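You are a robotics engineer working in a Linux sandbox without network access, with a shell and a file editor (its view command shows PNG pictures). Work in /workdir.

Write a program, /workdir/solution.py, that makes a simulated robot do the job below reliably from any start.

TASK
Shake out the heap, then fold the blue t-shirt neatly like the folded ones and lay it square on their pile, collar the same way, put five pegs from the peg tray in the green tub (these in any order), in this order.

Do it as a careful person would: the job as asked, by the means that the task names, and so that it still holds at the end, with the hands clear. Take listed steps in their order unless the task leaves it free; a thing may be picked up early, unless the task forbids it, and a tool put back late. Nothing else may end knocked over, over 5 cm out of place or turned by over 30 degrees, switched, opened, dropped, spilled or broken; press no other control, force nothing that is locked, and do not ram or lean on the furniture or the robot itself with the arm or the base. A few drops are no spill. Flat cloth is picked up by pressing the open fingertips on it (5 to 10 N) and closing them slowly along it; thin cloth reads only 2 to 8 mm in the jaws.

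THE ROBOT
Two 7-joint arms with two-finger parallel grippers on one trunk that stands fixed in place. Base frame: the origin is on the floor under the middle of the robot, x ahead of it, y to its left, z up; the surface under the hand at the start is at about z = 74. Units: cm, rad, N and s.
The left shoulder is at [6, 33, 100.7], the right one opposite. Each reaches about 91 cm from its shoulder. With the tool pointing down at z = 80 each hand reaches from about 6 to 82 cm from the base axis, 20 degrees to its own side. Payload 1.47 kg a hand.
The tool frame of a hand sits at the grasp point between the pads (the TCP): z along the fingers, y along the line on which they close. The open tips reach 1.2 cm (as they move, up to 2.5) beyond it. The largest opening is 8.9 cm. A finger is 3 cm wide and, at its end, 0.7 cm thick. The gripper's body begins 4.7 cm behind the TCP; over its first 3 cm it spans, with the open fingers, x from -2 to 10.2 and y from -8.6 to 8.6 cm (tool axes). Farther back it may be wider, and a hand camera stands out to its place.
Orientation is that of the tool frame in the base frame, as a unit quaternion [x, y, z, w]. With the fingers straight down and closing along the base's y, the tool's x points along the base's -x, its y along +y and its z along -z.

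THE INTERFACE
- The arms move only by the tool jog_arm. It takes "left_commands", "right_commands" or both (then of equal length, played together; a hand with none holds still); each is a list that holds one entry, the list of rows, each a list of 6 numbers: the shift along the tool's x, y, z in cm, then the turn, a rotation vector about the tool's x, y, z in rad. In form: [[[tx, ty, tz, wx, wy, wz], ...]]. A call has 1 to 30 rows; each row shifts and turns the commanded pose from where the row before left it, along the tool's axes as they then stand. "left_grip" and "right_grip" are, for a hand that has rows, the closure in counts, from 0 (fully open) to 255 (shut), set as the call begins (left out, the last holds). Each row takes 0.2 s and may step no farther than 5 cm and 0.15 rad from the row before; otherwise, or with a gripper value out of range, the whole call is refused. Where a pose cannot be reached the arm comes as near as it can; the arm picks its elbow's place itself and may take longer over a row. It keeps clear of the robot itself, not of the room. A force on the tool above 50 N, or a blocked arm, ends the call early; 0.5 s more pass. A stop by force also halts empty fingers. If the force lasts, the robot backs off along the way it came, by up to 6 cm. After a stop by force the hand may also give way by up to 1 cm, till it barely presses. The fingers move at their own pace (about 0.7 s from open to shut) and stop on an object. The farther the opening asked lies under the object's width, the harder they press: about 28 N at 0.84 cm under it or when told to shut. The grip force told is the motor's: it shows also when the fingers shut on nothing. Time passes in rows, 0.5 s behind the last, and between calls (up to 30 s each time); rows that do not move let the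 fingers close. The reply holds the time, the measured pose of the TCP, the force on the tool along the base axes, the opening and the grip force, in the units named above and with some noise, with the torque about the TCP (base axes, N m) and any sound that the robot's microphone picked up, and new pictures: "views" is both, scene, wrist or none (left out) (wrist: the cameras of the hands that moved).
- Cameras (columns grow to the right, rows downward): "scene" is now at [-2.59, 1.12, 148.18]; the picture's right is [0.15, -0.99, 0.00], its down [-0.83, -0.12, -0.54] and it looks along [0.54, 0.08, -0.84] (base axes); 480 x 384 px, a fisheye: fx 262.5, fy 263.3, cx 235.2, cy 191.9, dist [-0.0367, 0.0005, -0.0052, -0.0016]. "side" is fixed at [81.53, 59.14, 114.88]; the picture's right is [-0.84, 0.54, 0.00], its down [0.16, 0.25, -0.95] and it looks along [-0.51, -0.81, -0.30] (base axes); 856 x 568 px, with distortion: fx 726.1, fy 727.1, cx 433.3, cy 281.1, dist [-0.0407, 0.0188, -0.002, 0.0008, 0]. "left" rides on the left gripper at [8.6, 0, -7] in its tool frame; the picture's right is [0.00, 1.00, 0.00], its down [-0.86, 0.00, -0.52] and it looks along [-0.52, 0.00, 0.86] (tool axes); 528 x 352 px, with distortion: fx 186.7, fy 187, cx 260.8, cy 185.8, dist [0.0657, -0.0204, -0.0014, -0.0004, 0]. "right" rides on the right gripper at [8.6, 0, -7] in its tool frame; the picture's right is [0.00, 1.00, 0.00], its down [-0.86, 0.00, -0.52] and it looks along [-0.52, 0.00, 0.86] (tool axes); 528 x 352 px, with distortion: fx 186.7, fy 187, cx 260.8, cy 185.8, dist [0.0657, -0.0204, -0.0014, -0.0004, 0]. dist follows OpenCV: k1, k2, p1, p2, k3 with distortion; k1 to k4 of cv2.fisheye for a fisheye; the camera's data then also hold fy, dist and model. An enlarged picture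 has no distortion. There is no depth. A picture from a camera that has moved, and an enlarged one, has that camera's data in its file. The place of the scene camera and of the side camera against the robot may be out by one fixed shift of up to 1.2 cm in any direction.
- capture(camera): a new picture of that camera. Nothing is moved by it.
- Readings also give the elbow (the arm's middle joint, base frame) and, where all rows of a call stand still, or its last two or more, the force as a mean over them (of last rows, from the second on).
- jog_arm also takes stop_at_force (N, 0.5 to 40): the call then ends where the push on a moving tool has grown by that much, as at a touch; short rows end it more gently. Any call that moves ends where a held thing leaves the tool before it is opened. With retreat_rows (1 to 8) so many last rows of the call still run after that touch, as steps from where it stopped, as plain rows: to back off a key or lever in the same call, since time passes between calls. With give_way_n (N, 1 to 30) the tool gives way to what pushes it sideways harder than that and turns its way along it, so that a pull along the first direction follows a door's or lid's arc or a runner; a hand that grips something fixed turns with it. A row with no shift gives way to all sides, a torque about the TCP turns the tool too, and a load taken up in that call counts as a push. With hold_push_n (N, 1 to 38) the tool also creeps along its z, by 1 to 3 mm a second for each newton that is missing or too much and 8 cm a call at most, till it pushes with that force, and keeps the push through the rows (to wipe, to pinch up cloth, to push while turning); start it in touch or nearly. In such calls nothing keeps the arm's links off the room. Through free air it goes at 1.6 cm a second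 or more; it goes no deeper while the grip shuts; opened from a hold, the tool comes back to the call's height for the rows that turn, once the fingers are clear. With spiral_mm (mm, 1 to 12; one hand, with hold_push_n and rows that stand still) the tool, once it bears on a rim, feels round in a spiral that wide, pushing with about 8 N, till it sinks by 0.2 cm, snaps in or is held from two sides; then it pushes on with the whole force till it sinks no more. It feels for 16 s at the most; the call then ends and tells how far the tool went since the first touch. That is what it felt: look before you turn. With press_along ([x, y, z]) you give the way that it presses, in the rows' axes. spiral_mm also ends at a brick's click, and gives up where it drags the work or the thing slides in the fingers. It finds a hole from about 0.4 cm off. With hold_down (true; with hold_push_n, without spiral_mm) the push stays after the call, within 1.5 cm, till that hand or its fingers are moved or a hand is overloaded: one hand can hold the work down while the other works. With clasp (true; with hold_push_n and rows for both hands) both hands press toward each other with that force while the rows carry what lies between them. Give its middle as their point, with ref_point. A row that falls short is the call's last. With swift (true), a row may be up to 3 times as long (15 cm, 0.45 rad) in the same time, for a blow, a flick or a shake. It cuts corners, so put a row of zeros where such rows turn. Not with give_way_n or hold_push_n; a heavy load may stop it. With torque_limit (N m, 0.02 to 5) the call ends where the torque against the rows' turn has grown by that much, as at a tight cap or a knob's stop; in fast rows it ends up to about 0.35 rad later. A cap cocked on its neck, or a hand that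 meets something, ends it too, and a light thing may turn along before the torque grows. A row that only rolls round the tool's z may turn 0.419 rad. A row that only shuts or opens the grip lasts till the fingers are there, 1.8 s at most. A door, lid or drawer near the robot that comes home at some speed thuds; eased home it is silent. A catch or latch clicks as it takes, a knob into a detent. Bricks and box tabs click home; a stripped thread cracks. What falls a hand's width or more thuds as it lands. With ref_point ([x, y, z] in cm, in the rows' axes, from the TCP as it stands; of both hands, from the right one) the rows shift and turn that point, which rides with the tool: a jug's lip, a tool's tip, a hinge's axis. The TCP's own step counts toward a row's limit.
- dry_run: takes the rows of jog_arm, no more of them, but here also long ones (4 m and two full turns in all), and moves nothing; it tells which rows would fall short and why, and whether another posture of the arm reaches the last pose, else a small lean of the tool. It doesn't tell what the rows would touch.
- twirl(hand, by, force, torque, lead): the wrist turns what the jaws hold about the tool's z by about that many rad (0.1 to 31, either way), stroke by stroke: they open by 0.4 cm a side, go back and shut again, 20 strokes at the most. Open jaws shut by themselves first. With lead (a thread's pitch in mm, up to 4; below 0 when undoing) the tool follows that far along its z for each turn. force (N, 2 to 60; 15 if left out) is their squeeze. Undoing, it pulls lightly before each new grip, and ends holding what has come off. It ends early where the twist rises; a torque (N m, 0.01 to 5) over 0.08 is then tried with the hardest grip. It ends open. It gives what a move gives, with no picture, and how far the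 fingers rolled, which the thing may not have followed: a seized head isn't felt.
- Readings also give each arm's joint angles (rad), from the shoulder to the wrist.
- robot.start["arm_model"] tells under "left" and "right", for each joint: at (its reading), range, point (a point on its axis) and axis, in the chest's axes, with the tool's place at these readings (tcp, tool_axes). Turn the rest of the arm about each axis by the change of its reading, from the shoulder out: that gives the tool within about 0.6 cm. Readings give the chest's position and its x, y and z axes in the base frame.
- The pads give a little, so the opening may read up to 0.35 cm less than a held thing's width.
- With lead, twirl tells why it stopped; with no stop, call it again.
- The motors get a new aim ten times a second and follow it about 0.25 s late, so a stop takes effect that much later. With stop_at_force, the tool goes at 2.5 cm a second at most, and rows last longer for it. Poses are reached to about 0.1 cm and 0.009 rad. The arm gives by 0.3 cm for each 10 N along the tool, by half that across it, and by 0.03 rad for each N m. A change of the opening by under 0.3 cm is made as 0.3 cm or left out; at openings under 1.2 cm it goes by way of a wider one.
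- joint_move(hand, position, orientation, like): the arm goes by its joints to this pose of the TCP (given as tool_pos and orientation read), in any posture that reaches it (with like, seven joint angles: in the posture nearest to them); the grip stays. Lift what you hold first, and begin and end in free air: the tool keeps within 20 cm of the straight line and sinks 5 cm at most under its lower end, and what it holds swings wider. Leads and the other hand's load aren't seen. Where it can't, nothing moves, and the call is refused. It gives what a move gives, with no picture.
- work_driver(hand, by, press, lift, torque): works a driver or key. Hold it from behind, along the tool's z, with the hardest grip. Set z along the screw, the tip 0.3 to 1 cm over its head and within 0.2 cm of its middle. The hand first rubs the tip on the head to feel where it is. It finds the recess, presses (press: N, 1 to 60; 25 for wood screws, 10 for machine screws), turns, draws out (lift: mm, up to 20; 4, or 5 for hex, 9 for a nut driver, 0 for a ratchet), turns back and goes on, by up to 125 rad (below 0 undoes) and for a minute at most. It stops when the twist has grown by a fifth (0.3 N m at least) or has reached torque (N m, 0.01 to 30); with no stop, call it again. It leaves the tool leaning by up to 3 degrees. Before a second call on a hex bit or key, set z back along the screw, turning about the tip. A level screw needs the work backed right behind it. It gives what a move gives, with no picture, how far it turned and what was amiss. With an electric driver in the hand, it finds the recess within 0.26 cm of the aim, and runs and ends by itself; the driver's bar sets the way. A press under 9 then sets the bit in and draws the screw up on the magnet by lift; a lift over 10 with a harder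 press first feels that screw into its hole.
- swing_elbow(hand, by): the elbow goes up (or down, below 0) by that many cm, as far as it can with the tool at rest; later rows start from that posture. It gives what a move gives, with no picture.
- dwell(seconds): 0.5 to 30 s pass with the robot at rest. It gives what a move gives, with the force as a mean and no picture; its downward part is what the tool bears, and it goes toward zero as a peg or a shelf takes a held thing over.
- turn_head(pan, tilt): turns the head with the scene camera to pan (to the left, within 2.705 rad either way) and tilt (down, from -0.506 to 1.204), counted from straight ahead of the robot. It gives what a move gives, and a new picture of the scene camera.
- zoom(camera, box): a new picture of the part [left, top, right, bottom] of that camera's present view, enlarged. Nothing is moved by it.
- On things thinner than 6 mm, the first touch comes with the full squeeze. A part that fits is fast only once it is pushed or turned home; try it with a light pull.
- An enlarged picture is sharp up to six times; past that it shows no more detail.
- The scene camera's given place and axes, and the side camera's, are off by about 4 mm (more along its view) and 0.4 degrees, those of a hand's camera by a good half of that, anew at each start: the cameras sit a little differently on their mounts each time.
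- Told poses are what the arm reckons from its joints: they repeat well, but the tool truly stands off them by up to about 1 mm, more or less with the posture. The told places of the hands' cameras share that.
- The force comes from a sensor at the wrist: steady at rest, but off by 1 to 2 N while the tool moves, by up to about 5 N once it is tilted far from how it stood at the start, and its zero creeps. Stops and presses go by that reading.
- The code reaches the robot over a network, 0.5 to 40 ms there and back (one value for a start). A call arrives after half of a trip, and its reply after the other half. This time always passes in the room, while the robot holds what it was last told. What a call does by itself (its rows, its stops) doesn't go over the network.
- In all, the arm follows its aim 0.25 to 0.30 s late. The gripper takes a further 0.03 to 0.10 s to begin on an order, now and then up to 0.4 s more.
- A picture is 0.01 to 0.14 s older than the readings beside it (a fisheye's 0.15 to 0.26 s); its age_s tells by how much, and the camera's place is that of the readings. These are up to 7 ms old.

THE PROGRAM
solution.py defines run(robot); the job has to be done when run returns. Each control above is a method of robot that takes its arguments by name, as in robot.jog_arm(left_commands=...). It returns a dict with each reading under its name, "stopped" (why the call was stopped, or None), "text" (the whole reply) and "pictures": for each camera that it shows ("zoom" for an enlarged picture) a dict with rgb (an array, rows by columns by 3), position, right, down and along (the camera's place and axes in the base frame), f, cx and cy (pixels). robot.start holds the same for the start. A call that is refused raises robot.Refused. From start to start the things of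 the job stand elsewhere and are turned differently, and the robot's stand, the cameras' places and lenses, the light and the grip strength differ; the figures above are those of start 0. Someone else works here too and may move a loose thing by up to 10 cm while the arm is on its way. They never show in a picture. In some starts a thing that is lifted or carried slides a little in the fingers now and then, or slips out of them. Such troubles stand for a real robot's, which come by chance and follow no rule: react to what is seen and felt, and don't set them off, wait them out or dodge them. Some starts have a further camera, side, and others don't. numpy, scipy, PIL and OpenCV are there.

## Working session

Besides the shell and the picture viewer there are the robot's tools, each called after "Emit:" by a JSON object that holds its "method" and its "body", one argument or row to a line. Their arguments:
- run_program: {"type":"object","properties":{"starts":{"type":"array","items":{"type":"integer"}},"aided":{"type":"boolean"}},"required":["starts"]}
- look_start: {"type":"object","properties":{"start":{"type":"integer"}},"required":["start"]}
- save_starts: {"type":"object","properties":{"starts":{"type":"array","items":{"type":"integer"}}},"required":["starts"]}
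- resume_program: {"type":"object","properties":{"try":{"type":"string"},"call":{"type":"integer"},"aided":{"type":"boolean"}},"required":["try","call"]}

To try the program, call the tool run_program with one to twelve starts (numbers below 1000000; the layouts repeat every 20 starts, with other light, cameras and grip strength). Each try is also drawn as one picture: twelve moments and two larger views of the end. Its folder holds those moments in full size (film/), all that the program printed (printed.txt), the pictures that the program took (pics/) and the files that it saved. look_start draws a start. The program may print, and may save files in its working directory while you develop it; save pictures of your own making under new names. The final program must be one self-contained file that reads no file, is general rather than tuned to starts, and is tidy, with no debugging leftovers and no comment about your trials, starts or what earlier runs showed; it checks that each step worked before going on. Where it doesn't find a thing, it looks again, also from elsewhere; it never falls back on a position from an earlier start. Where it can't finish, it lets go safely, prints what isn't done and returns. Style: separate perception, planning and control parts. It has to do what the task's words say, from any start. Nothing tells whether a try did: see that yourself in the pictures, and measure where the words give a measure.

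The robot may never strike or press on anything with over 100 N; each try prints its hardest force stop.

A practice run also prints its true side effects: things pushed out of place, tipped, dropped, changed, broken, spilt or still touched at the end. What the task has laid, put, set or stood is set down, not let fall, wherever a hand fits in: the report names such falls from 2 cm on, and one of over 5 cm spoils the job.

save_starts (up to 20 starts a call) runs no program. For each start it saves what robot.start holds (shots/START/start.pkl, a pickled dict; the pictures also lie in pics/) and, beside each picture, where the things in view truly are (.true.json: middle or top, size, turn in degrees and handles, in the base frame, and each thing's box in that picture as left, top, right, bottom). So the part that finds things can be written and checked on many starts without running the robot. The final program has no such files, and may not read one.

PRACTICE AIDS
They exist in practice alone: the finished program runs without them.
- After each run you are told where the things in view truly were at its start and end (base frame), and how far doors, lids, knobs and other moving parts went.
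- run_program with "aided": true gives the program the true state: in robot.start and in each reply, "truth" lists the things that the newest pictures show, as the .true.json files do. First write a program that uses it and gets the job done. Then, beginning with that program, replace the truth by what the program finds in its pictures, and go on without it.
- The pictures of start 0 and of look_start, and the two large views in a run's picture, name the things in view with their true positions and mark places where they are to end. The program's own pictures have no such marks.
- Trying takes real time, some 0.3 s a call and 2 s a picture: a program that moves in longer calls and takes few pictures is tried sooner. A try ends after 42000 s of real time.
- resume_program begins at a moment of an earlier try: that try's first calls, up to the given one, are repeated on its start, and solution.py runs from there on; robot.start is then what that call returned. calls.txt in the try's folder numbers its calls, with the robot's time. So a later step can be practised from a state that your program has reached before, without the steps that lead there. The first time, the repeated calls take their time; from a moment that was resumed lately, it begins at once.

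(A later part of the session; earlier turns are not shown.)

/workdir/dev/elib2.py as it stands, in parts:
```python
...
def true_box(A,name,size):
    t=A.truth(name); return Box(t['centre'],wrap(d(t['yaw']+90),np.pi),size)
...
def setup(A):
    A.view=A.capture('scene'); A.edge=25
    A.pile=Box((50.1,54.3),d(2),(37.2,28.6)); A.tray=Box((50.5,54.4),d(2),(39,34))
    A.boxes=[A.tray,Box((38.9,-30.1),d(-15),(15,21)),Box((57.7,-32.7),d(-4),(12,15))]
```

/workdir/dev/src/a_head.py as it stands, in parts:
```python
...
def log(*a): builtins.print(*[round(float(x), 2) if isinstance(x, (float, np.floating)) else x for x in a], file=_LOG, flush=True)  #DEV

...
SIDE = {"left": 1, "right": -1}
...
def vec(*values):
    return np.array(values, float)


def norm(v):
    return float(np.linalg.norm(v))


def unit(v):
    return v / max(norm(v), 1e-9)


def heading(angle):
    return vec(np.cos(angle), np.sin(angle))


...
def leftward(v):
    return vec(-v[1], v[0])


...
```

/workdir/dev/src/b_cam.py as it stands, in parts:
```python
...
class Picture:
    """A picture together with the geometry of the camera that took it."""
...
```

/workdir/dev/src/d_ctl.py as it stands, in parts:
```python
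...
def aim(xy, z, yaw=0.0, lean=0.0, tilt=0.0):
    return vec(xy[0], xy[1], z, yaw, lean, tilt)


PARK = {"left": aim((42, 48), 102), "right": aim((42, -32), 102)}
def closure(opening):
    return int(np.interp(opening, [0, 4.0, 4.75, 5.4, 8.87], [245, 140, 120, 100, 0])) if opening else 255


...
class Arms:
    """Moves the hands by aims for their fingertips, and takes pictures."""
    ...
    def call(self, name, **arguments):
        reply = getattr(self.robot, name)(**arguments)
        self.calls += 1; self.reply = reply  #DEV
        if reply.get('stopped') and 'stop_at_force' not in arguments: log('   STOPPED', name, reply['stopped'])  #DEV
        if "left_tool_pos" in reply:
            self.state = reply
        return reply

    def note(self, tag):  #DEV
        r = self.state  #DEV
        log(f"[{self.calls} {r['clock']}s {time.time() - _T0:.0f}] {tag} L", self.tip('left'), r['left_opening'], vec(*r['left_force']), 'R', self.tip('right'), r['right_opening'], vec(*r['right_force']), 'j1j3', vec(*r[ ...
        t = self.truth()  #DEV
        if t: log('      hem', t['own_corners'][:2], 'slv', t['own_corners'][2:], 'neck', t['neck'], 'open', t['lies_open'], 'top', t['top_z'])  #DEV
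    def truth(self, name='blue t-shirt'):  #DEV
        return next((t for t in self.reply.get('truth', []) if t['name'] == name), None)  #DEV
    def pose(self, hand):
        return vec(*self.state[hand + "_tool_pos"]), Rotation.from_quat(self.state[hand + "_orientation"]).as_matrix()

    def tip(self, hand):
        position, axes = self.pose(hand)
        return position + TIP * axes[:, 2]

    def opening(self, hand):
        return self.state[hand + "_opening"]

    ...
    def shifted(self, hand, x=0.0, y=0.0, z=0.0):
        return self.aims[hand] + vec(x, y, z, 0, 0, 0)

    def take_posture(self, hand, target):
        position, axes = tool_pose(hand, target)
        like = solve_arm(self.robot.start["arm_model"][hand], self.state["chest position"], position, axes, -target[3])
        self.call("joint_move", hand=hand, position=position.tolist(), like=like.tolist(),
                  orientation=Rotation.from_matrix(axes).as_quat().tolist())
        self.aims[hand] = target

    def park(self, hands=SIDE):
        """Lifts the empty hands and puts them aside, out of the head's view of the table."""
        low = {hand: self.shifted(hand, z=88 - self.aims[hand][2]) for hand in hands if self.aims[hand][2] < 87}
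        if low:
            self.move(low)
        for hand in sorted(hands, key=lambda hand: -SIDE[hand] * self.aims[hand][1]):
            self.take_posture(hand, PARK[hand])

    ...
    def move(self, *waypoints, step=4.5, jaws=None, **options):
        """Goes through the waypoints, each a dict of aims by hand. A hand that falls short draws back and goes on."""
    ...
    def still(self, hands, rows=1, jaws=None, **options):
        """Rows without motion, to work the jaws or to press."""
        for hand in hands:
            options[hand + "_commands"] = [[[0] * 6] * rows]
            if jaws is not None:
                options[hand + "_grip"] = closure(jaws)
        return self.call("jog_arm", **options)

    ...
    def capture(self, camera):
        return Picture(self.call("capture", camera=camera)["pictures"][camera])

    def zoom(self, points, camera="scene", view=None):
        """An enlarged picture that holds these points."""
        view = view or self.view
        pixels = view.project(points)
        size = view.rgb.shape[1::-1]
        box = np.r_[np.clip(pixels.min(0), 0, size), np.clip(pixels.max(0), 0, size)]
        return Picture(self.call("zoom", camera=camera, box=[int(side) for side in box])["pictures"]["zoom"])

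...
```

```bash
cd /workdir; cat dev/elib2.py; cat dev/e15.py; cat dev/e17.py
```

```text
d=np.radians
class Box:
    def __init__(self,centre,yaw,size): self.centre=vec(*centre[:2]); self.yaw=yaw; self.size=vec(*size[:2])
    def local(self,p): u=heading(self.yaw); return np.stack([(p-self.centre)@u,(p-self.centre)@leftward(u)],-1)
    def at(self,a,b): u=heading(self.yaw); return self.centre+u*a+leftward(u)*b
    def distance(self,p): return np.linalg.norm(np.maximum(np.abs(self.local(p))-self.size/2,0),axis=-1)
def true_box(A,name,size):
    t=A.truth(name); return Box(t['centre'],wrap(d(t['yaw']+90),np.pi),size)
def edges(A,z=74.6,hide=False,box=(12,100,-30,40)):
    pic=A.zoom([[20,box[3],74],[20,box[2],74],[95,(box[2]+box[3])/2,74]]); pl=Plan(pic,z,box); m=blue_mask(pl.rgb)
    m&=A.pile.distance(np.stack([pl.x,pl.y],-1)-[1.2,1.5])>0; m&=A.pile.distance(np.stack([pl.x,pl.y],-1))>0.8
    if not hide: return pl.outline(patches(m)[0])
    P=np.vstack([pl.outline(k) for k in patches(m,400)])
    return P[~pic.hidden(np.c_[P,np.full(len(P),z)],A.links())]
class Spread:
    def __init__(s,P,u,fix=False):
        s.P=P; H=np.sort(cv2.convexHull(P.astype(np.float32),returnPoints=False)[:,0]); best=None
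        for i,j in zip(H,np.roll(H,-1)):
            e=P[j]-P[i]; L=norm(e); n=leftward(e/L)
            if 10<L<18 and n@u>0.85 and (best is None or (P[i]+P[j])@u<best[0]): best=((P[i]+P[j])@u,(P[i]+P[j])/2)
        s.o=best[1]; s.set(u)
        if not fix:
            L=s.Q[:,0].max(); mid=np.mean([(s.side(1,a)-s.side(-1,a))/2 for a in L-vec(6,9,12,15)]); s.set(unit(s.at(L-10,mid)-s.o))
        s.L=np.median(s.Q[(np.abs(s.Q[:,1])<4)&(s.Q[:,0]>20),0])
    def set(s,u): s.u=u; s.v=leftward(u); s.yaw=bearing(u); s.Q=s.local(s.P)
    def local(s,p): return np.stack([(p-s.o)@s.u,(p-s.o)@s.v],-1)
    def at(s,a,b): return s.o+s.u*a+s.v*b
    def side(s,k,a):
        m=np.abs(s.Q[:,0]-a)<1; return float(np.max(k*s.Q[m,1])) if m.any() else 0.
    def profile(s,at): return [(a,round(s.side(1,a),1),round(s.side(-1,a),1)) for a in at]
def normals(P,k=6): t=np.roll(P,-k,0)-np.roll(P,k,0); t/=np.linalg.norm(t,axis=1,keepdims=True); return np.c_[-t[:,1],t[:,0]]
def shoulder(A,S,k,vmax,hand=None):
    N=normals(S.P); out=S.P-N*1.6
    ok=(S.Q[:,0]<22)&(k*S.Q[:,1]<vmax)&(np.min([b.distance(out) for b in A.boxes],0)>1.6)&(out[:,0]>A.edge+0.5)
    if hand: ok&=np.linalg.norm(S.P-SHOULDER[hand][:2],axis=1)<80
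    i=np.argmax(np.where(ok,k*S.Q[:,1]-0.25*S.Q[:,0],-99)); return S.P[i],N[i]
def across(n,near=0.): return near+wrap(bearing(n)-np.pi/2-near,np.pi)
def tension(A,axis): return (A.force('right')-A.force('left'))[:2]@axis
def stretch(A,S,pull):
    T={}; share={}
    for h,k in SIDE.items():
        p,n=shoulder(A,S,k,40); T[h]=aim(p+n*0.8,74.2,across(n)); share[h]=1+max(0,32-np.max(k*S.Q[:,1])); log(h,S.local(p),np.degrees(T[h][3]),share[h])
    A.pinch(T,opening=3.6)
    A.move({h:A.shifted(h,*(-S.u*pull/2),z=3.5) for h in SIDE},step=2); t0=tension(A,S.v)
    for i in range(14):
        A.move({h:A.shifted(h,*(S.v*k*1.5*share[h]/sum(share.values())-S.u*(i<2)*pull/4)) for h,k in SIDE.items()}); log('  tension',tension(A,S.v),t0)
        if tension(A,S.v)>1.8 and i>0: break
    A.note('taut')
    A.move({h:A.shifted(h,z=-1.5) for h in SIDE}); A.still(SIDE,jaws=2.2); A.move({h:A.shifted(h,*(S.v*k*1.5),z=2) for h,k in SIDE.items()}); A.park(); A.note('stretched')
def side_fold(A,S,h,f):
    k=SIDE[h]; g=OTHER[h]; W=lambda a,b:S.at(a,k*b)
    uf=S.L-3.5; vf=S.side(k,uf-1)-0.6
    p,n=shoulder(A,S,k,28,g); un,vn=S.local(p+n*0.6)*[1,k]; ang=across(n,S.yaw+k*-0.8*-1*-1)-S.yaw; ang=wrap(ang,np.pi); log('far',uf,vf,'near',un,vn,np.degrees(ang))
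    A.pinch({g:aim(W(un,vn),74.2,S.yaw+ang,0.65),h:aim(W(uf,vf),74.2,S.yaw)},opening=3.6)
    rf=vf-1.8-f; rn=vn-1.8*np.cos(ang)-f; more={h:-2.,g:-2.}
    def at(t,hgt): return {h:aim(W(uf+0.4,f+rf*t-(t<-0.9)*more[h]),74.7+hgt*rf+1.0*(t<0),S.yaw),g:aim(W(un,f+rn*t-(t<-0.9)*more[g]),75+hgt*rn+1.0*(t<0),S.yaw+ang*t,0.65)}
    A.move(at(0.8,0.4),at(0,0.9),at(-0.5,0.5),at(-1,0.12),step=2.2); A.note('folded')
    for i in range(3):
        E=S.local(edges(A,75,True))*[1,k]; E=E[E[:,1]>10]
        prof=np.array([(x,np.max(E[np.abs(E[:,0]-x)<1,1])) for x in np.arange(7,S.L-4,3.) if (np.abs(E[:,0]-x)<1).any()])
        log('profile',[tuple(np.round(p,1).tolist()) for p in prof])
        wn=np.exp(-((prof[:,0]-15)/14)**2); wf=np.exp(-((prof[:,0]-52)/14)**2); e={g:wn@(prof[:,1]-f)/(wn.sum()+0.3),h:wf@(prof[:,1]-f)/(wf.sum()+0.3)}; log('err',e)
        if max(e.values())<0.5 or i==2: break
        for x in e: more[x]+=np.clip(1.7*e[x],-0.5,5)
        A.move(at(-1,0.06),step=1.5)
    A.move(at(-1,0.0),step=1.5)
    A.still(SIDE,jaws=2.0); A.move({x:A.shifted(x,*(-k*S.v*2.5),z=0.3) for x in SIDE},step=1.5); A.park(); A.note('side '+h)
def cross_fold(A,S,f):
    up=S.L-1.2; vv={h:k*(S.side(k,S.L-4)-1.0) for h,k in SIDE.items()}
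    yaw={h:np.clip(S.yaw-k*d(45),*(bearing(S.at(up,vv[h])-SHOULDER[h][:2])+vec(-0.4,0.4))) for h,k in SIDE.items()}
    T={h:aim(S.at(up,vv[h]),74.2,yaw[h]) for h in SIDE}; log(vv,yaw,[lean_needed(h,T[h][:3]) for h in SIDE])
    A.pinch(T,opening=4.4)
    R=up-1.5-f-0.7
    def at(t,hgt): return {h:aim(S.at(f+R*t,vv[h]-k*0.6),74.5+hgt*R+2*(t<0),S.yaw-k*d(90)+(yaw[h]-S.yaw+k*d(90))*t*(1 if t>0 else 0.6)) for h,k in SIDE.items()}
    A.move(at(0.9,0.25),at(0,0.9),step=2.5); A.note('apex'); A.zoom([[20,40,74],[20,-28,74],[95,8,74],[60,8,110]])
    A.move(at(-0.7,0.35),at(-1,0.0),step=2.2); A.note('folded')
    A.still(SIDE,jaws=2.5); A.move({x:A.shifted(x,*(-S.u*2.5),z=0.3) for x in SIDE},step=1.5); A.park(); A.note('crossed')
def slide_tray(A,tray,to):
    g=lambda c,z:aim(c-leftward(heading(tray.yaw))*16.8,z,tray.yaw,0,0.25)
    A.take_posture('left',g(tray.centre,89)); A.move({'left':g(tray.centre,77.5)},jaws={'left':2.3}); A.move({'left':g(tray.centre,74.55)},step=2,stop_at_force=5)
    A.still(['left'],jaws=0); A.note('rim'); A.move({'left':g(to,74.55)},step=1.5); A.note('slid')
    A.still(['left'],jaws=2.3); A.park(['left'])
def carry(A,S,pile):
    L=S.L; vv={h:k*(S.side(k,L-4)-2.0) for h,k in SIDE.items()}; ue={h:np.max(S.Q[np.abs(S.Q[:,1]-vv[h])<1.5,0]) for h in SIDE}; log(vv,ue)
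    A.pinch({h:aim(S.at(ue[h]-1.2,vv[h]),74.6,S.yaw+k*d(90)) for h,k in SIDE.items()},opening=6)
    um=np.mean(list(ue.values()))
    up=lambda back,z:{h:aim(S.at(um-back+(ue[h]-um)*(back<5),vv[h]),z,S.yaw+k*d(90)) for h,k in SIDE.items()}
    A.move(up(2.5,81),up(14,82+L),step=2.5); A.note('hang'); A.capture('scene')
    top=78.4; far=pile.size[0]/2
    on=lambda a,z,lean=0:{h:aim(pile.at(a,vv[h]),z,pile.yaw+k*d(90),lean) for h,k in SIDE.items()}
    A.move(on(far+1,top+L+3),step=3); A.still(SIDE,rows=3); A.note('above'); A.view=Picture(A.call('turn_head',pan=0.45,tilt=0.8)['pictures']['scene'])
    A.move(on(far,top+L-2.5),on(far-7,top+L-6.5),step=2); A.note('touch'); A.capture('scene')
    A.move(on(far-L+5,top+8,0.4),on(far-L+1.0,top+1.5,0.7),step=2); A.note('laid'); A.capture('scene')
    A.still(SIDE,jaws=3.5); A.move({h:A.shifted(h,x=-4,z=4) for h in SIDE}); A.park(['right']); A.move({'left':A.shifted('left',z=12)}); A.take_posture('left',aim((35,75),110)) if 0 else A.take_posture('left',aim((30,0),100))
    A.note('released'); c=pile.centre; A.zoom([[c[0]+a,c[1]+b,78] for a in (-23,23) for b in (-20,20)]); log(A.truth())
def setup(A):
    A.view=A.capture('scene'); A.edge=25
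    A.pile=Box((50.1,54.3),d(2),(37.2,28.6)); A.tray=Box((50.5,54.4),d(2),(39,34))
    A.boxes=[A.tray,Box((38.9,-30.1),d(-15),(15,21)),Box((57.7,-32.7),d(-4),(12,15))]
def run(robot):
    A=Arms(robot); yc=8
    A.aims={h:aim((86,yc+SIDE[h]*22.7),77,-SIDE[h]*d(45),0.3) for h in SIDE}
    setup(A)
    A.move({h:aim((89,7+SIDE[h]*22.5),75.4,-SIDE[h]*d(45),0.3) for h in SIDE},step=1.5)
    A.still(SIDE,jaws=2.5); A.move({h:A.shifted(h,x=0.5,z=2) for h in SIDE}); A.park(); A.note('laid')
    S=Spread(edges(A),vec(1,0))
    for i in range(2):
        log(S.o,S.u,S.L,S.profile((2,4,6,8,12,16,20,30,40,50,60)))
        stretch(A,S,max(0,S.o[0]-(A.edge-4))); S=Spread(edges(A),S.u)
        if min(S.side(k,6) for k in (1,-1))>19 and min(np.max(k*S.Q[:,1]) for k in (1,-1))>29: break
    for h in ('right','left'):
        log(S.o,S.u,S.L,S.profile((2,4,6,8,12,16,20,30,40,50,60)))
        side_fold(A,S,h,14.3); S=Spread(edges(A),S.u,True)
    log(S.o,S.u,S.L,S.profile((2,4,6,8,12,16,20,30,40,50,60)))
    cross_fold(A,S,37.2); S=Spread(edges(A,75.2),S.u,True)
    log(S.o,S.u,S.L,S.profile((2,4,6,8,12,16,20,25,30,34)))
def cross_fold(A,S,hem):
    up=S.L-1.6; vv={h:k*(S.side(k,S.L-4)-1.4) for h,k in SIDE.items()}
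    yaw={h:np.clip(S.yaw-k*d(45),*(bearing(S.at(up,vv[h])-SHOULDER[h][:2])+vec(-0.35,0.35))) for h,k in SIDE.items()}
    T={h:aim(S.at(up,vv[h]),74.2,yaw[h]) for h in SIDE}; log(vv,yaw,[lean_needed(h,T[h][:3]) for h in SIDE])
    A.pinch(T,opening=5)
    end=hem+2.5; f=(up+end)/2; R=up-f; w=0.
    def at(t,hgt): return {h:aim(S.at(f+R*t,vv[h]+k*w),74.5+hgt*R+2*(t<0),S.yaw-k*d(90)+(yaw[h]-S.yaw+k*d(90))*t*(1 if t>0 else 0.6)) for h,k in SIDE.items()}
    A.move(at(0.9,0.22),at(0.6,0.45),step=2.5)
    for i in range(4):
        A.still(SIDE,rows=2); log('w',w,tension(A,S.v))
        if tension(A,S.v)>1.5 or i==3: break
        w+=0.5; A.move(at(0.6,0.45))
    A.move(at(0,0.75),step=2.5); A.note('apex'); A.zoom([[20,40,74],[20,-28,74],[95,8,74],[60,8,110]])
    A.move(at(-0.7,0.3),at(-1,0.0),step=2.2); A.note('folded')
    A.still(SIDE,jaws=2.5); A.move({x:A.shifted(x,*(-S.u*2.5),z=0.3) for x in SIDE},step=1.5); A.park(); A.note('crossed')
def run(robot):
    A=Arms(robot); A.aims=dict(PARK); setup(A)
    S=Spread(edges(A),unit(vec(1,0.09)),True); L=S.L; log(S.o,L)
    to=vec(44,43); slide_tray(A,A.tray,to)
    A.capture('scene'); A.pile=true_box(A,'folded t-shirt',(37.2,28.6))
    cross_fold(A,S,6.5)
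    S=Spread(edges(A,75.2),S.u,True); log(S.o,S.u,S.L,S.profile((2,4,6,8,12,16,20,25,30,34)))
```

```bash
cd /workdir; ls runs/023_start13 runs/023_start13/pics runs/023_start13/film; python3 dev/top.py 75.2 14 96 -26 44 0.2 3 runs/023_start13/pics/*zoom.png; cat dev/top.py dev/off.py dev/mk.sh dev/mont.py
```

```text
runs/023_start13:
calls.txt
film
film.png
log.txt
pics
printed.txt
solution.py

runs/023_start13/film:
00_0s.png
01_23s.png
02_45s.png
03_66s.png
04_86s.png
05_102s.png
06_123s.png
07_158s.png
08_186s.png
09_220s.png
10_250s.png
11_281s.png

runs/023_start13/pics:
158_scene.json
158_scene.png
159_zoom.json
159_zoom.png
168_scene.json
168_scene.png
178_zoom.json
178_zoom.png
186_zoom.json
186_zoom.png
# usage: top.py z x0 x1 y0 y1 res cols files...
import sys; sys.path.insert(0,'/workdir/dev')
import cam,cv2,numpy as np
z,x0,x1,y0,y1,res=map(float,sys.argv[1:7]); cols=int(sys.argv[7]); ims=[]
for f in sys.argv[8:]:
    im=cam.topview(cam.load(f),z,x0,x1,y0,y1,res); im=(255*(im/255.)**0.75).astype(np.uint8)
    cv2.putText(im,f.split('/')[-3][:3]+'s'+f.split('/')[-3].split('start')[-1]+' '+f.split('/')[-1][:3],(30,im.shape[0]-6),0,0.45,(0,0,255),1); ims.append(im)
while len(ims)%cols: ims.append(ims[0]*0)
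cv2.imwrite('/workdir/tmp/a.png',np.vstack([np.hstack(ims[i:i+cols]) for i in range(0,len(ims),cols)]))
import json,sys,glob
from PIL import Image
exec(open('/workdir/dev/src/a_head.py').read().replace("open('log.txt', 'w')","sys.stdout")); exec(open('/workdir/dev/src/b_cam.py').read())
def load(f):
    d=json.load(open(f[:-4]+'.json')); d['rgb']=np.array(Image.open(f).convert('RGB')); return Picture(d)
def show(rgb,f='/workdir/tmp/a.png'): Image.fromarray(rgb).save(f)
#!/bin/bash
cd /workdir; cat "$@" > solution.py; python3 -m py_compile solution.py && echo built; date
import sys,cv2,numpy as np,glob
# mont.py cols cellw files...
cols=int(sys.argv[1]); w=int(sys.argv[2]); fs=sys.argv[3:]
ims=[]
for f in fs:
    im=cv2.imread(f)
    if im is None: continue
    im=cv2.resize(im,(w,int(im.shape[0]*w/im.shape[1])),interpolation=cv2.INTER_AREA)
    p=f.split('/'); cv2.putText(im,(p[-3].replace('_start','s')+' ' if len(p)>2 else '')+p[-1][:-4],(3,12),0,0.4,(0,255,255),1); ims.append(im)
rows=[]
for i in range(0,len(ims),cols):
    g=ims[i:i+cols]; h=max(x.shape[0] for x in g); R=np.zeros((h,w*cols,3),np.uint8)
    for j,x in enumerate(g): R[:x.shape[0],j*w:j*w+w]=x
    rows.append(R)
cv2.imwrite('/workdir/tmp/a.png',np.vstack(rows))
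```

View /workdir/tmp/a.png

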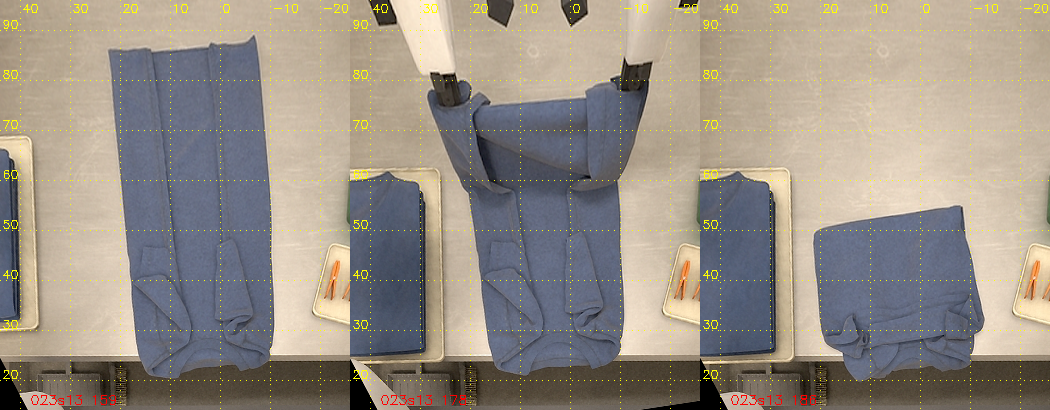

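View /workdir/runs/023_start13/pics/186_zoom.png

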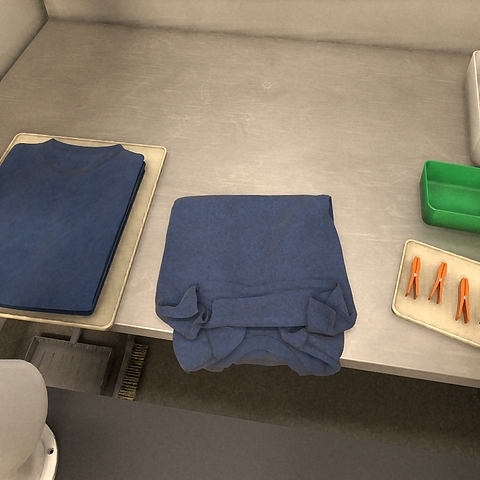

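View /workdir/runs/023_start13/film.png

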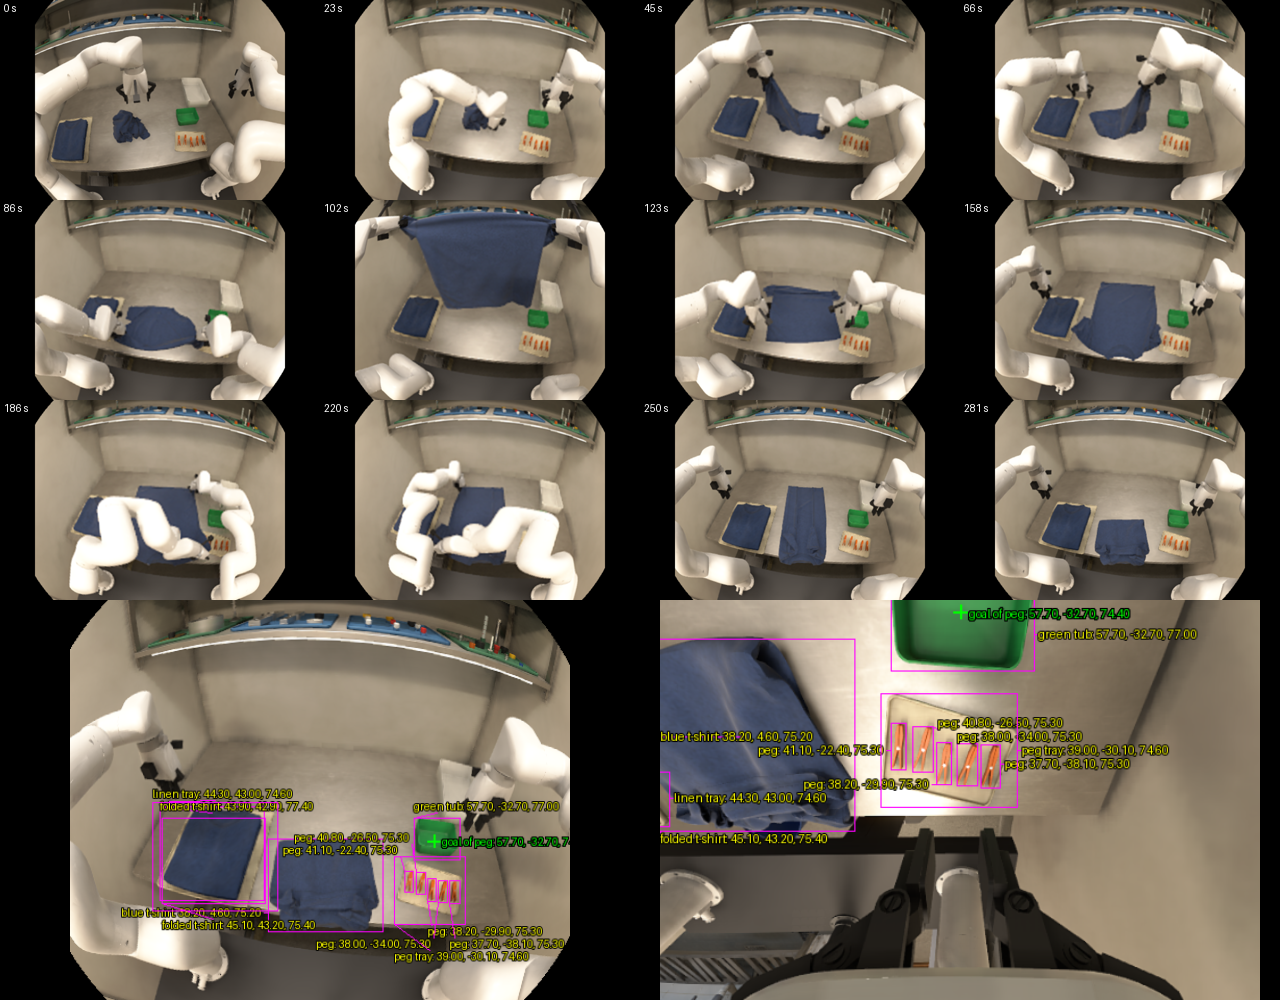

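```bash
cd /workdir; ls runs/022_start13/pics; tail -5 runs/022_start13/log.txt; python3 dev/mont.py 3 480 runs/022_start13/pics/*.png
```

```text
178_scene.json
178_scene.png
179_zoom.json
179_zoom.png
188_scene.json
188_scene.png
196_scene.json
196_scene.png
199_scene.json
199_scene.png
201_scene.json
201_scene.png
203_scene.json
203_scene.png
210_zoom.json
210_zoom.png
[24 315.6s 1229] laid L [27.2 56.7 80.2] 0.72 [ 0.1 -1.7  2.1] R [27.9 30.1 80.2] 0.72 [-1.2  2.   1.4] j1j3 [-0.2 -1.2] [ 1.2 -0. ]
      hem [[49.0, 30.4, 79.7], [45.9, 63.2, 74.9]] slv [[51.1, 54.5, 78.5], [51.3, 37.2, 78.5]] neck [62.9, 41.9, 78.2] open 0.35 top 84.0
[31 329.4s 1272] released L [ 30.   -0.1 100. ] 3.52 [0.5 0.3 0.1] R [ 42.  -32.  101.9] 3.52 [-0.4  0.2  0.2] j1j3 [0.3 0.6] [0. 0.]
      hem [[49.1, 30.4, 79.6], [45.9, 63.2, 74.9]] slv [[51.1, 54.5, 78.5], [51.3, 37.2, 78.5]] neck [62.9, 41.9, 78.1] open 0.37 top 82.3
{'name': 'blue t-shirt', 'centre': [41.2, 43.2, 79.4], 'corners': [[24.7, 29.1, 81.0], [60.9, 29.4, 79.6], [62.0, 55.5, 78.5], [25.9, 58.7, 79.0]], 'top_z': 82.3, 'own_corners': [[49.1, 30.4, 79.6], [45.9, 63.2, 74.9], [51.1, 54.5, 78.5], [51.3, 37.2, 78.5]], 'lies_open': 0.37, 'neck': [62.9, 41.9, 78.1]}
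```

View /workdir/tmp/a.png

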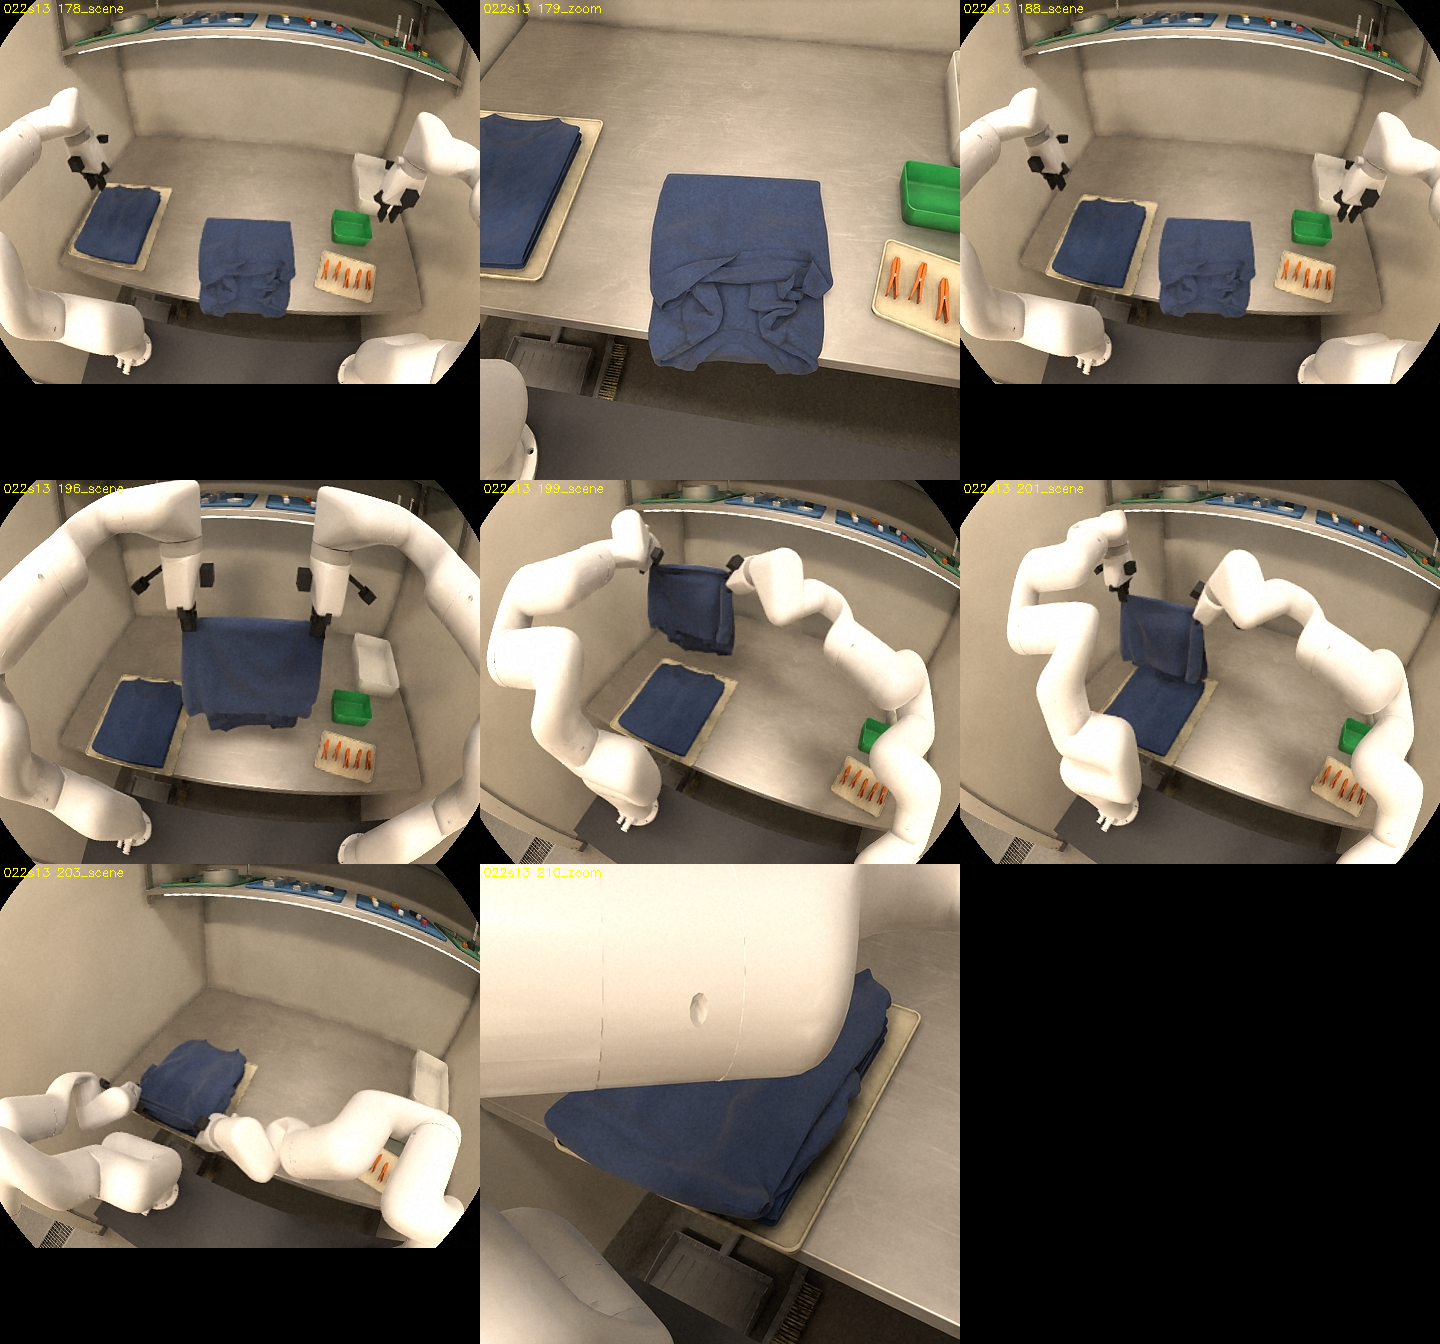

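```bash
cd /workdir; ls shots/13/pics; for i in $(seq 0 19); do ls shots/$i/pics | grep -c side.png; done | tr '\n' ' '; tail -4 runs/023_start13/calls.txt
cat > dev/e18.py <<'EOF'
def gather(A,T,openings,inward,push=7):
    for h,t in T.items(): A.take_posture(h,t+vec(0,0,15,0,0,0))
    A.move({h:t+vec(0,0,2.0,0,0,0) for h,t in T.items()},jaws=openings)
    down=unit(-sum(A.pose(h)[1][2] for h in T)).tolist()
    A.still(T,6,hold_push_n=push,press_along=down); A.note('pressed')
    for part in (0.6,0.25,0):
        args={}
        for h in T:
            now=A.opening(h); new=openings[h]*part
            s=A.pose(h)[1].T@np.r_[inward[h]*(now-max(new,0.8))/2,0]
            args[h+'_commands']=[[np.r_[s/2,0,0,0].tolist()]*2+[[0]*6]*(1 if part else 3)]; args[h+'_grip']=closure(new)
        A.call('jog_arm',hold_push_n=push,press_along=down,**args); A.note('close')
    for h in T: A.aims[h]=np.r_[A.tip(h),A.aims[h][3:]]
def run(robot):
    A=Arms(robot); A.aims=dict(PARK); setup(A)
    pile=true_box(A,'folded t-shirt',(37.2,28.6)); log(pile.centre,pile.yaw)
    y0={'left':0.,'right':np.pi}
    T={'left':aim((31,18.7),74.6,0,0,-0.2),'right':aim((32,-9.6),74.6,np.pi,0,0.2)}
    gather(A,T,{'left':7.5,'right':5.8},{'left':vec(0,-1),'right':vec(0,1)})
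    A.capture('left'); A.capture('right')
    mid=(A.tip('left')+A.tip('right'))[:2]/2; w=norm(A.tip('left')-A.tip('right'))/2; R=27
    at=lambda c,z,t,tilt,yaw=0:{h:aim(c+leftward(heading(yaw))*k*w,z,y0[h]+k*t*np.pi+yaw,0,-k*tilt) for h,k in SIDE.items()}
    A.move(at(mid+[1,0],80,0.08,0.3),at(mid+[6,0],90,0.25,0.45),at(mid+[18,0],74+R+7,0.5,0.5),step=2.5); A.still(SIDE,rows=2); A.note('hang')
    A.zoom([[20,35,74],[20,-22,74],[45,30,115],[45,-20,115]]); A.capture('left'); A.capture('right')
    top=78.4; near=-18.6
    A.move(at(pile.at(near+3,0),top+R+3,0.5,0.25,pile.yaw),step=3); A.still(SIDE,rows=3); A.note('above'); A.view=Picture(A.call('turn_head',pan=0.6,tilt=0.9)['pictures']['scene'])
    A.move(at(pile.at(near+3,0),top+R-2,0.5,0.25,pile.yaw),at(pile.at(near+15,0),top+R*0.72,0.72,0.25,pile.yaw),at(pile.at(near+R-2,0),top+8,0.92,0.25,pile.yaw),at(pile.at(near+R+1,0),top+4,1,0.25,pile.yaw),step=2.2); A.note('low'); A.capture('scene'); A.capture('left'); A.capture('right')
    A.move(at(pile.at(near+R,0),top+1.5,1,0.25,pile.yaw),step=1.5)
    A.move({h:A.shifted(h,y=k*2) for h,k in SIDE.items()},jaws=dict.fromkeys(SIDE,5),step=1)
    A.move({h:A.shifted(h,y=k*1.5,z=8) for h,k in SIDE.items()}); A.park(['right']); A.take_posture('left',aim((62,55),112))
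    A.note('released'); c=pile.centre; A.zoom([[c[0]+a,c[1]+b,78] for a in (-23,23) for b in (-20,20)]); log(A.truth())
EOF
dev/mk.sh dev/src/a_head.py dev/src/b_cam.py dev/src/d_ctl.py dev/elib2.py dev/e18.py
```

```text
000_left.json
000_left.png
000_left.true.json
000_right.json
000_right.png
000_right.true.json
000_scene.json
000_scene.png
000_scene.true.json
000_side.json
000_side.png
000_side.true.json
1 1 1 1 1 1 1 1 1 1 1 1 1 1 1 1 1 1 1 1 152 275.2 s jog_arm
153 278.2 s joint_move
154 280.9 s joint_move
155 280.9 s zoom
built
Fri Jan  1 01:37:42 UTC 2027
```

Emit:
{"method": "resume_program", "body": {
  "try": "023_start13",
  "call": 154,
  "aided": true
}}

```text
start 13: the program ran to its end; ended at 321 s after 28 calls; force stops 0; side effects: ts linen was pushed out of place; picture: runs/024_start13/film.png
truly, at the start (base frame, cm): blue t-shirt middle [54.7, 9.7, 78.4], its own corners (two of the hem, then the upper outer ends) [[45.2, 8.8, 74.5], [55.7, 11.5, 74.2], [46.7, -3.0, 75.1], [47.7, 15.7, 74.1]], the middle of its top edge [65.6, 6.5, 74.5], 12% lying open; peg middle [40.9, -22.3, 75.3], turned 77.0 degrees; tub top [57.7, -32.7, 74.4], turned -94.0 degrees; peg middle [38.1, -29.9, 75.3], turned 78.0 degrees; peg middle [37.7, -38.0, 75.3], turned 80.0 degrees; peg middle [37.9, -34.0, 75.3], turned 71.0 degrees; peg middle [40.7, -26.4, 75.3], turned 70.0 degrees; peg tray middle [38.9, -30.1, 74.6], turned 75.0 degrees; green tub middle [57.7, -32.7, 77.0], turned -94.0 degrees
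truly, at the end (base frame, cm): blue t-shirt middle [40.7, 41.8, 79.2], its own corners (two of the hem, then the upper outer ends) [[55.5, 29.2, 78.4], [58.9, 51.0, 78.6], [22.4, 45.5, 62.9], [49.9, 40.3, 79.2]], the middle of its top edge [42.3, 32.7, 82.3], 26% lying open; peg middle [41.1, -22.4, 75.3], turned 77.0 degrees; tub top [57.7, -32.7, 74.4], turned -94.0 degrees; peg middle [38.2, -29.9, 75.3], turned 78.0 degrees; peg middle [37.7, -38.1, 75.3], turned 80.0 degrees; peg middle [38.0, -34.0, 75.3], turned 71.0 degrees; peg middle [40.8, -26.5, 75.3], turned 70.0 degrees; peg tray middle [39.0, -30.1, 74.6], turned 75.0 degrees; green tub middle [57.7, -32.7, 77.0], turned -94.0 degrees; folded t-shirt middle [43.9, 42.9, 77.4], turned -89.0 degrees; folded t-shirt middle [45.1, 43.2, 75.4], turned -89.0 degrees; linen tray middle [44.3, 43.0, 74.6], turned -89.0 degrees
```

```bash
cd /workdir; cat runs/024_start13/log.txt; ls runs/024_start13/pics; python3 dev/mont.py 4 400 runs/024_start13/pics/*.png
```

```text
[43.9 42.9] 0.02
[5 290.4s 547] pressed L [30.9 18.7 74.9] 7.52 [0.4 0.3 0. ] R [32.  -9.6 75. ] 5.79 [-0.3  0.1  1.2] j1j3 [0.4 0.1] [0.3 0.4]
      hem [[31.8, -7.5, 76.2], [27.4, 11.3, 78.4]] slv [[36.6, 9.4, 76.3], [30.5, -0.8, 75.7]] neck [25.6, 1.7, 68.8] open 0.27 top 79.1
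[6 291.6s 574] close L [30.9 17.2 74.6] 4.56 [0.4 0.9 1.4] R [32.  -8.4 74.8] 3.47 [-0.8 -1.4  7.4] j1j3 [0.4 0.2] [0.4 0.4]
      hem [[31.9, -7.4, 75.4], [27.5, 11.0, 78.4]] slv [[36.5, 9.1, 76.3], [30.6, -0.8, 75.8]] neck [25.7, 1.6, 68.8] open 0.26 top 79.1
[7 292.7s 614] close L [31.1 15.7 74.6] 1.92 [-1.2  0.6  8.9] R [32.1 -7.4 75.1] 1.89 [-0.3 -2.   9.4] j1j3 [0.4 0.2] [0.4 0.4]
      hem [[31.9, -6.9, 75.5], [27.5, 10.8, 78.3]] slv [[36.6, 8.9, 76.3], [30.7, -0.7, 75.9]] neck [25.7, 1.4, 69.0] open 0.25 top 79.0
[8 294.3s 666] close L [31.1 15.2 74.7] 0.72 [0.9 2.2 7.4] R [32.1 -6.8 75.2] 1.12 [-0.2 -1.8  7.6] j1j3 [0.4 0.2] [0.4 0.4]
      hem [[31.8, -6.5, 75.6], [27.3, 10.5, 78.4]] slv [[36.6, 8.9, 76.3], [30.7, -0.3, 76.1]] neck [25.9, 1.6, 69.1] open 0.24 top 79.1
[12 299.6s 761] hang L [ 49.4  15.2 107.7] 0.51 [ 0.2 -0.6 -0.8] R [ 49.6  -6.8 107.6] 0.96 [-0.8  0.6 -0.8] j1j3 [0.  0.1] [0.1 0.2]
      hem [[49.9, -7.0, 108.1], [48.4, 7.9, 105.4]] slv [[35.1, 7.7, 74.3], [48.6, -0.3, 100.5]] neck [47.9, -6.3, 96.2] open 0.13 top 111.5
[17 304.4s 848] above L [ 28.   53.6 108.5] 0.51 [ 0.1 -0.8 -0.6] R [ 28.4  31.5 108.4] 0.96 [-1.   0.7 -0.8] j1j3 [-0.3 -0.4] [0.7 0.6]
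      hem [[28.7, 31.3, 109.0], [27.4, 46.5, 105.6]] slv [[22.3, 48.0, 65.6], [27.7, 38.1, 101.4]] neck [26.5, 31.7, 96.7] open 0.11 top 111.9
[19 310.5s 963] low L [53.2 54.2 82.4] 0.51 [-0.4 -0.2 -0.4] R [53.5 32.2 82.5] 0.88 [-1.3 -0.5  0.4] j1j3 [-0.3 -0.3] [0.8 0.2]
      hem [[53.3, 31.6, 82.8], [58.5, 50.9, 78.6]] slv [[21.7, 45.8, 63.3], [50.0, 40.1, 79.2]] neck [42.7, 33.0, 82.4] open 0.26 top 87.1
[27 321.4s 1031] released L [ 62.  55. 112.] 4.93 [ 0.3  0.1 -0.2] R [ 42.1 -31.9 102. ] 4.99 [-0.2  0.5  0.1] j1j3 [-0.3 -0.1] [0. 0.]
      hem [[55.5, 29.2, 78.4], [58.9, 51.0, 78.6]] slv [[22.4, 45.5, 62.9], [49.9, 40.3, 79.2]] neck [42.3, 32.7, 82.3] open 0.26 top 86.2
{'name': 'blue t-shirt', 'centre': [40.7, 41.8, 79.2], 'corners': [[24.0, 34.6, 76.3], [56.0, 28.6, 79.3], [58.5, 54.7, 78.6], [23.9, 54.6, 75.0]], 'top_z': 86.2, 'own_corners': [[55.5, 29.2, 78.4], [58.9, 51.0, 78.6], [22.4, 45.5, 62.9], [49.9, 40.3, 79.2]], 'lies_open': 0.26, 'neck': [42.3, 32.7, 82.3]}
189_scene.json
189_scene.png
197_left.json
197_left.png
198_right.json
198_right.png
202_zoom.json
202_zoom.png
203_left.json
203_left.png
204_right.json
204_right.png
207_scene.json
207_scene.png
209_scene.json
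209_scene.png
210_left.json
210_left.png
211_right.json
211_right.png
217_zoom.json
217_zoom.png
```

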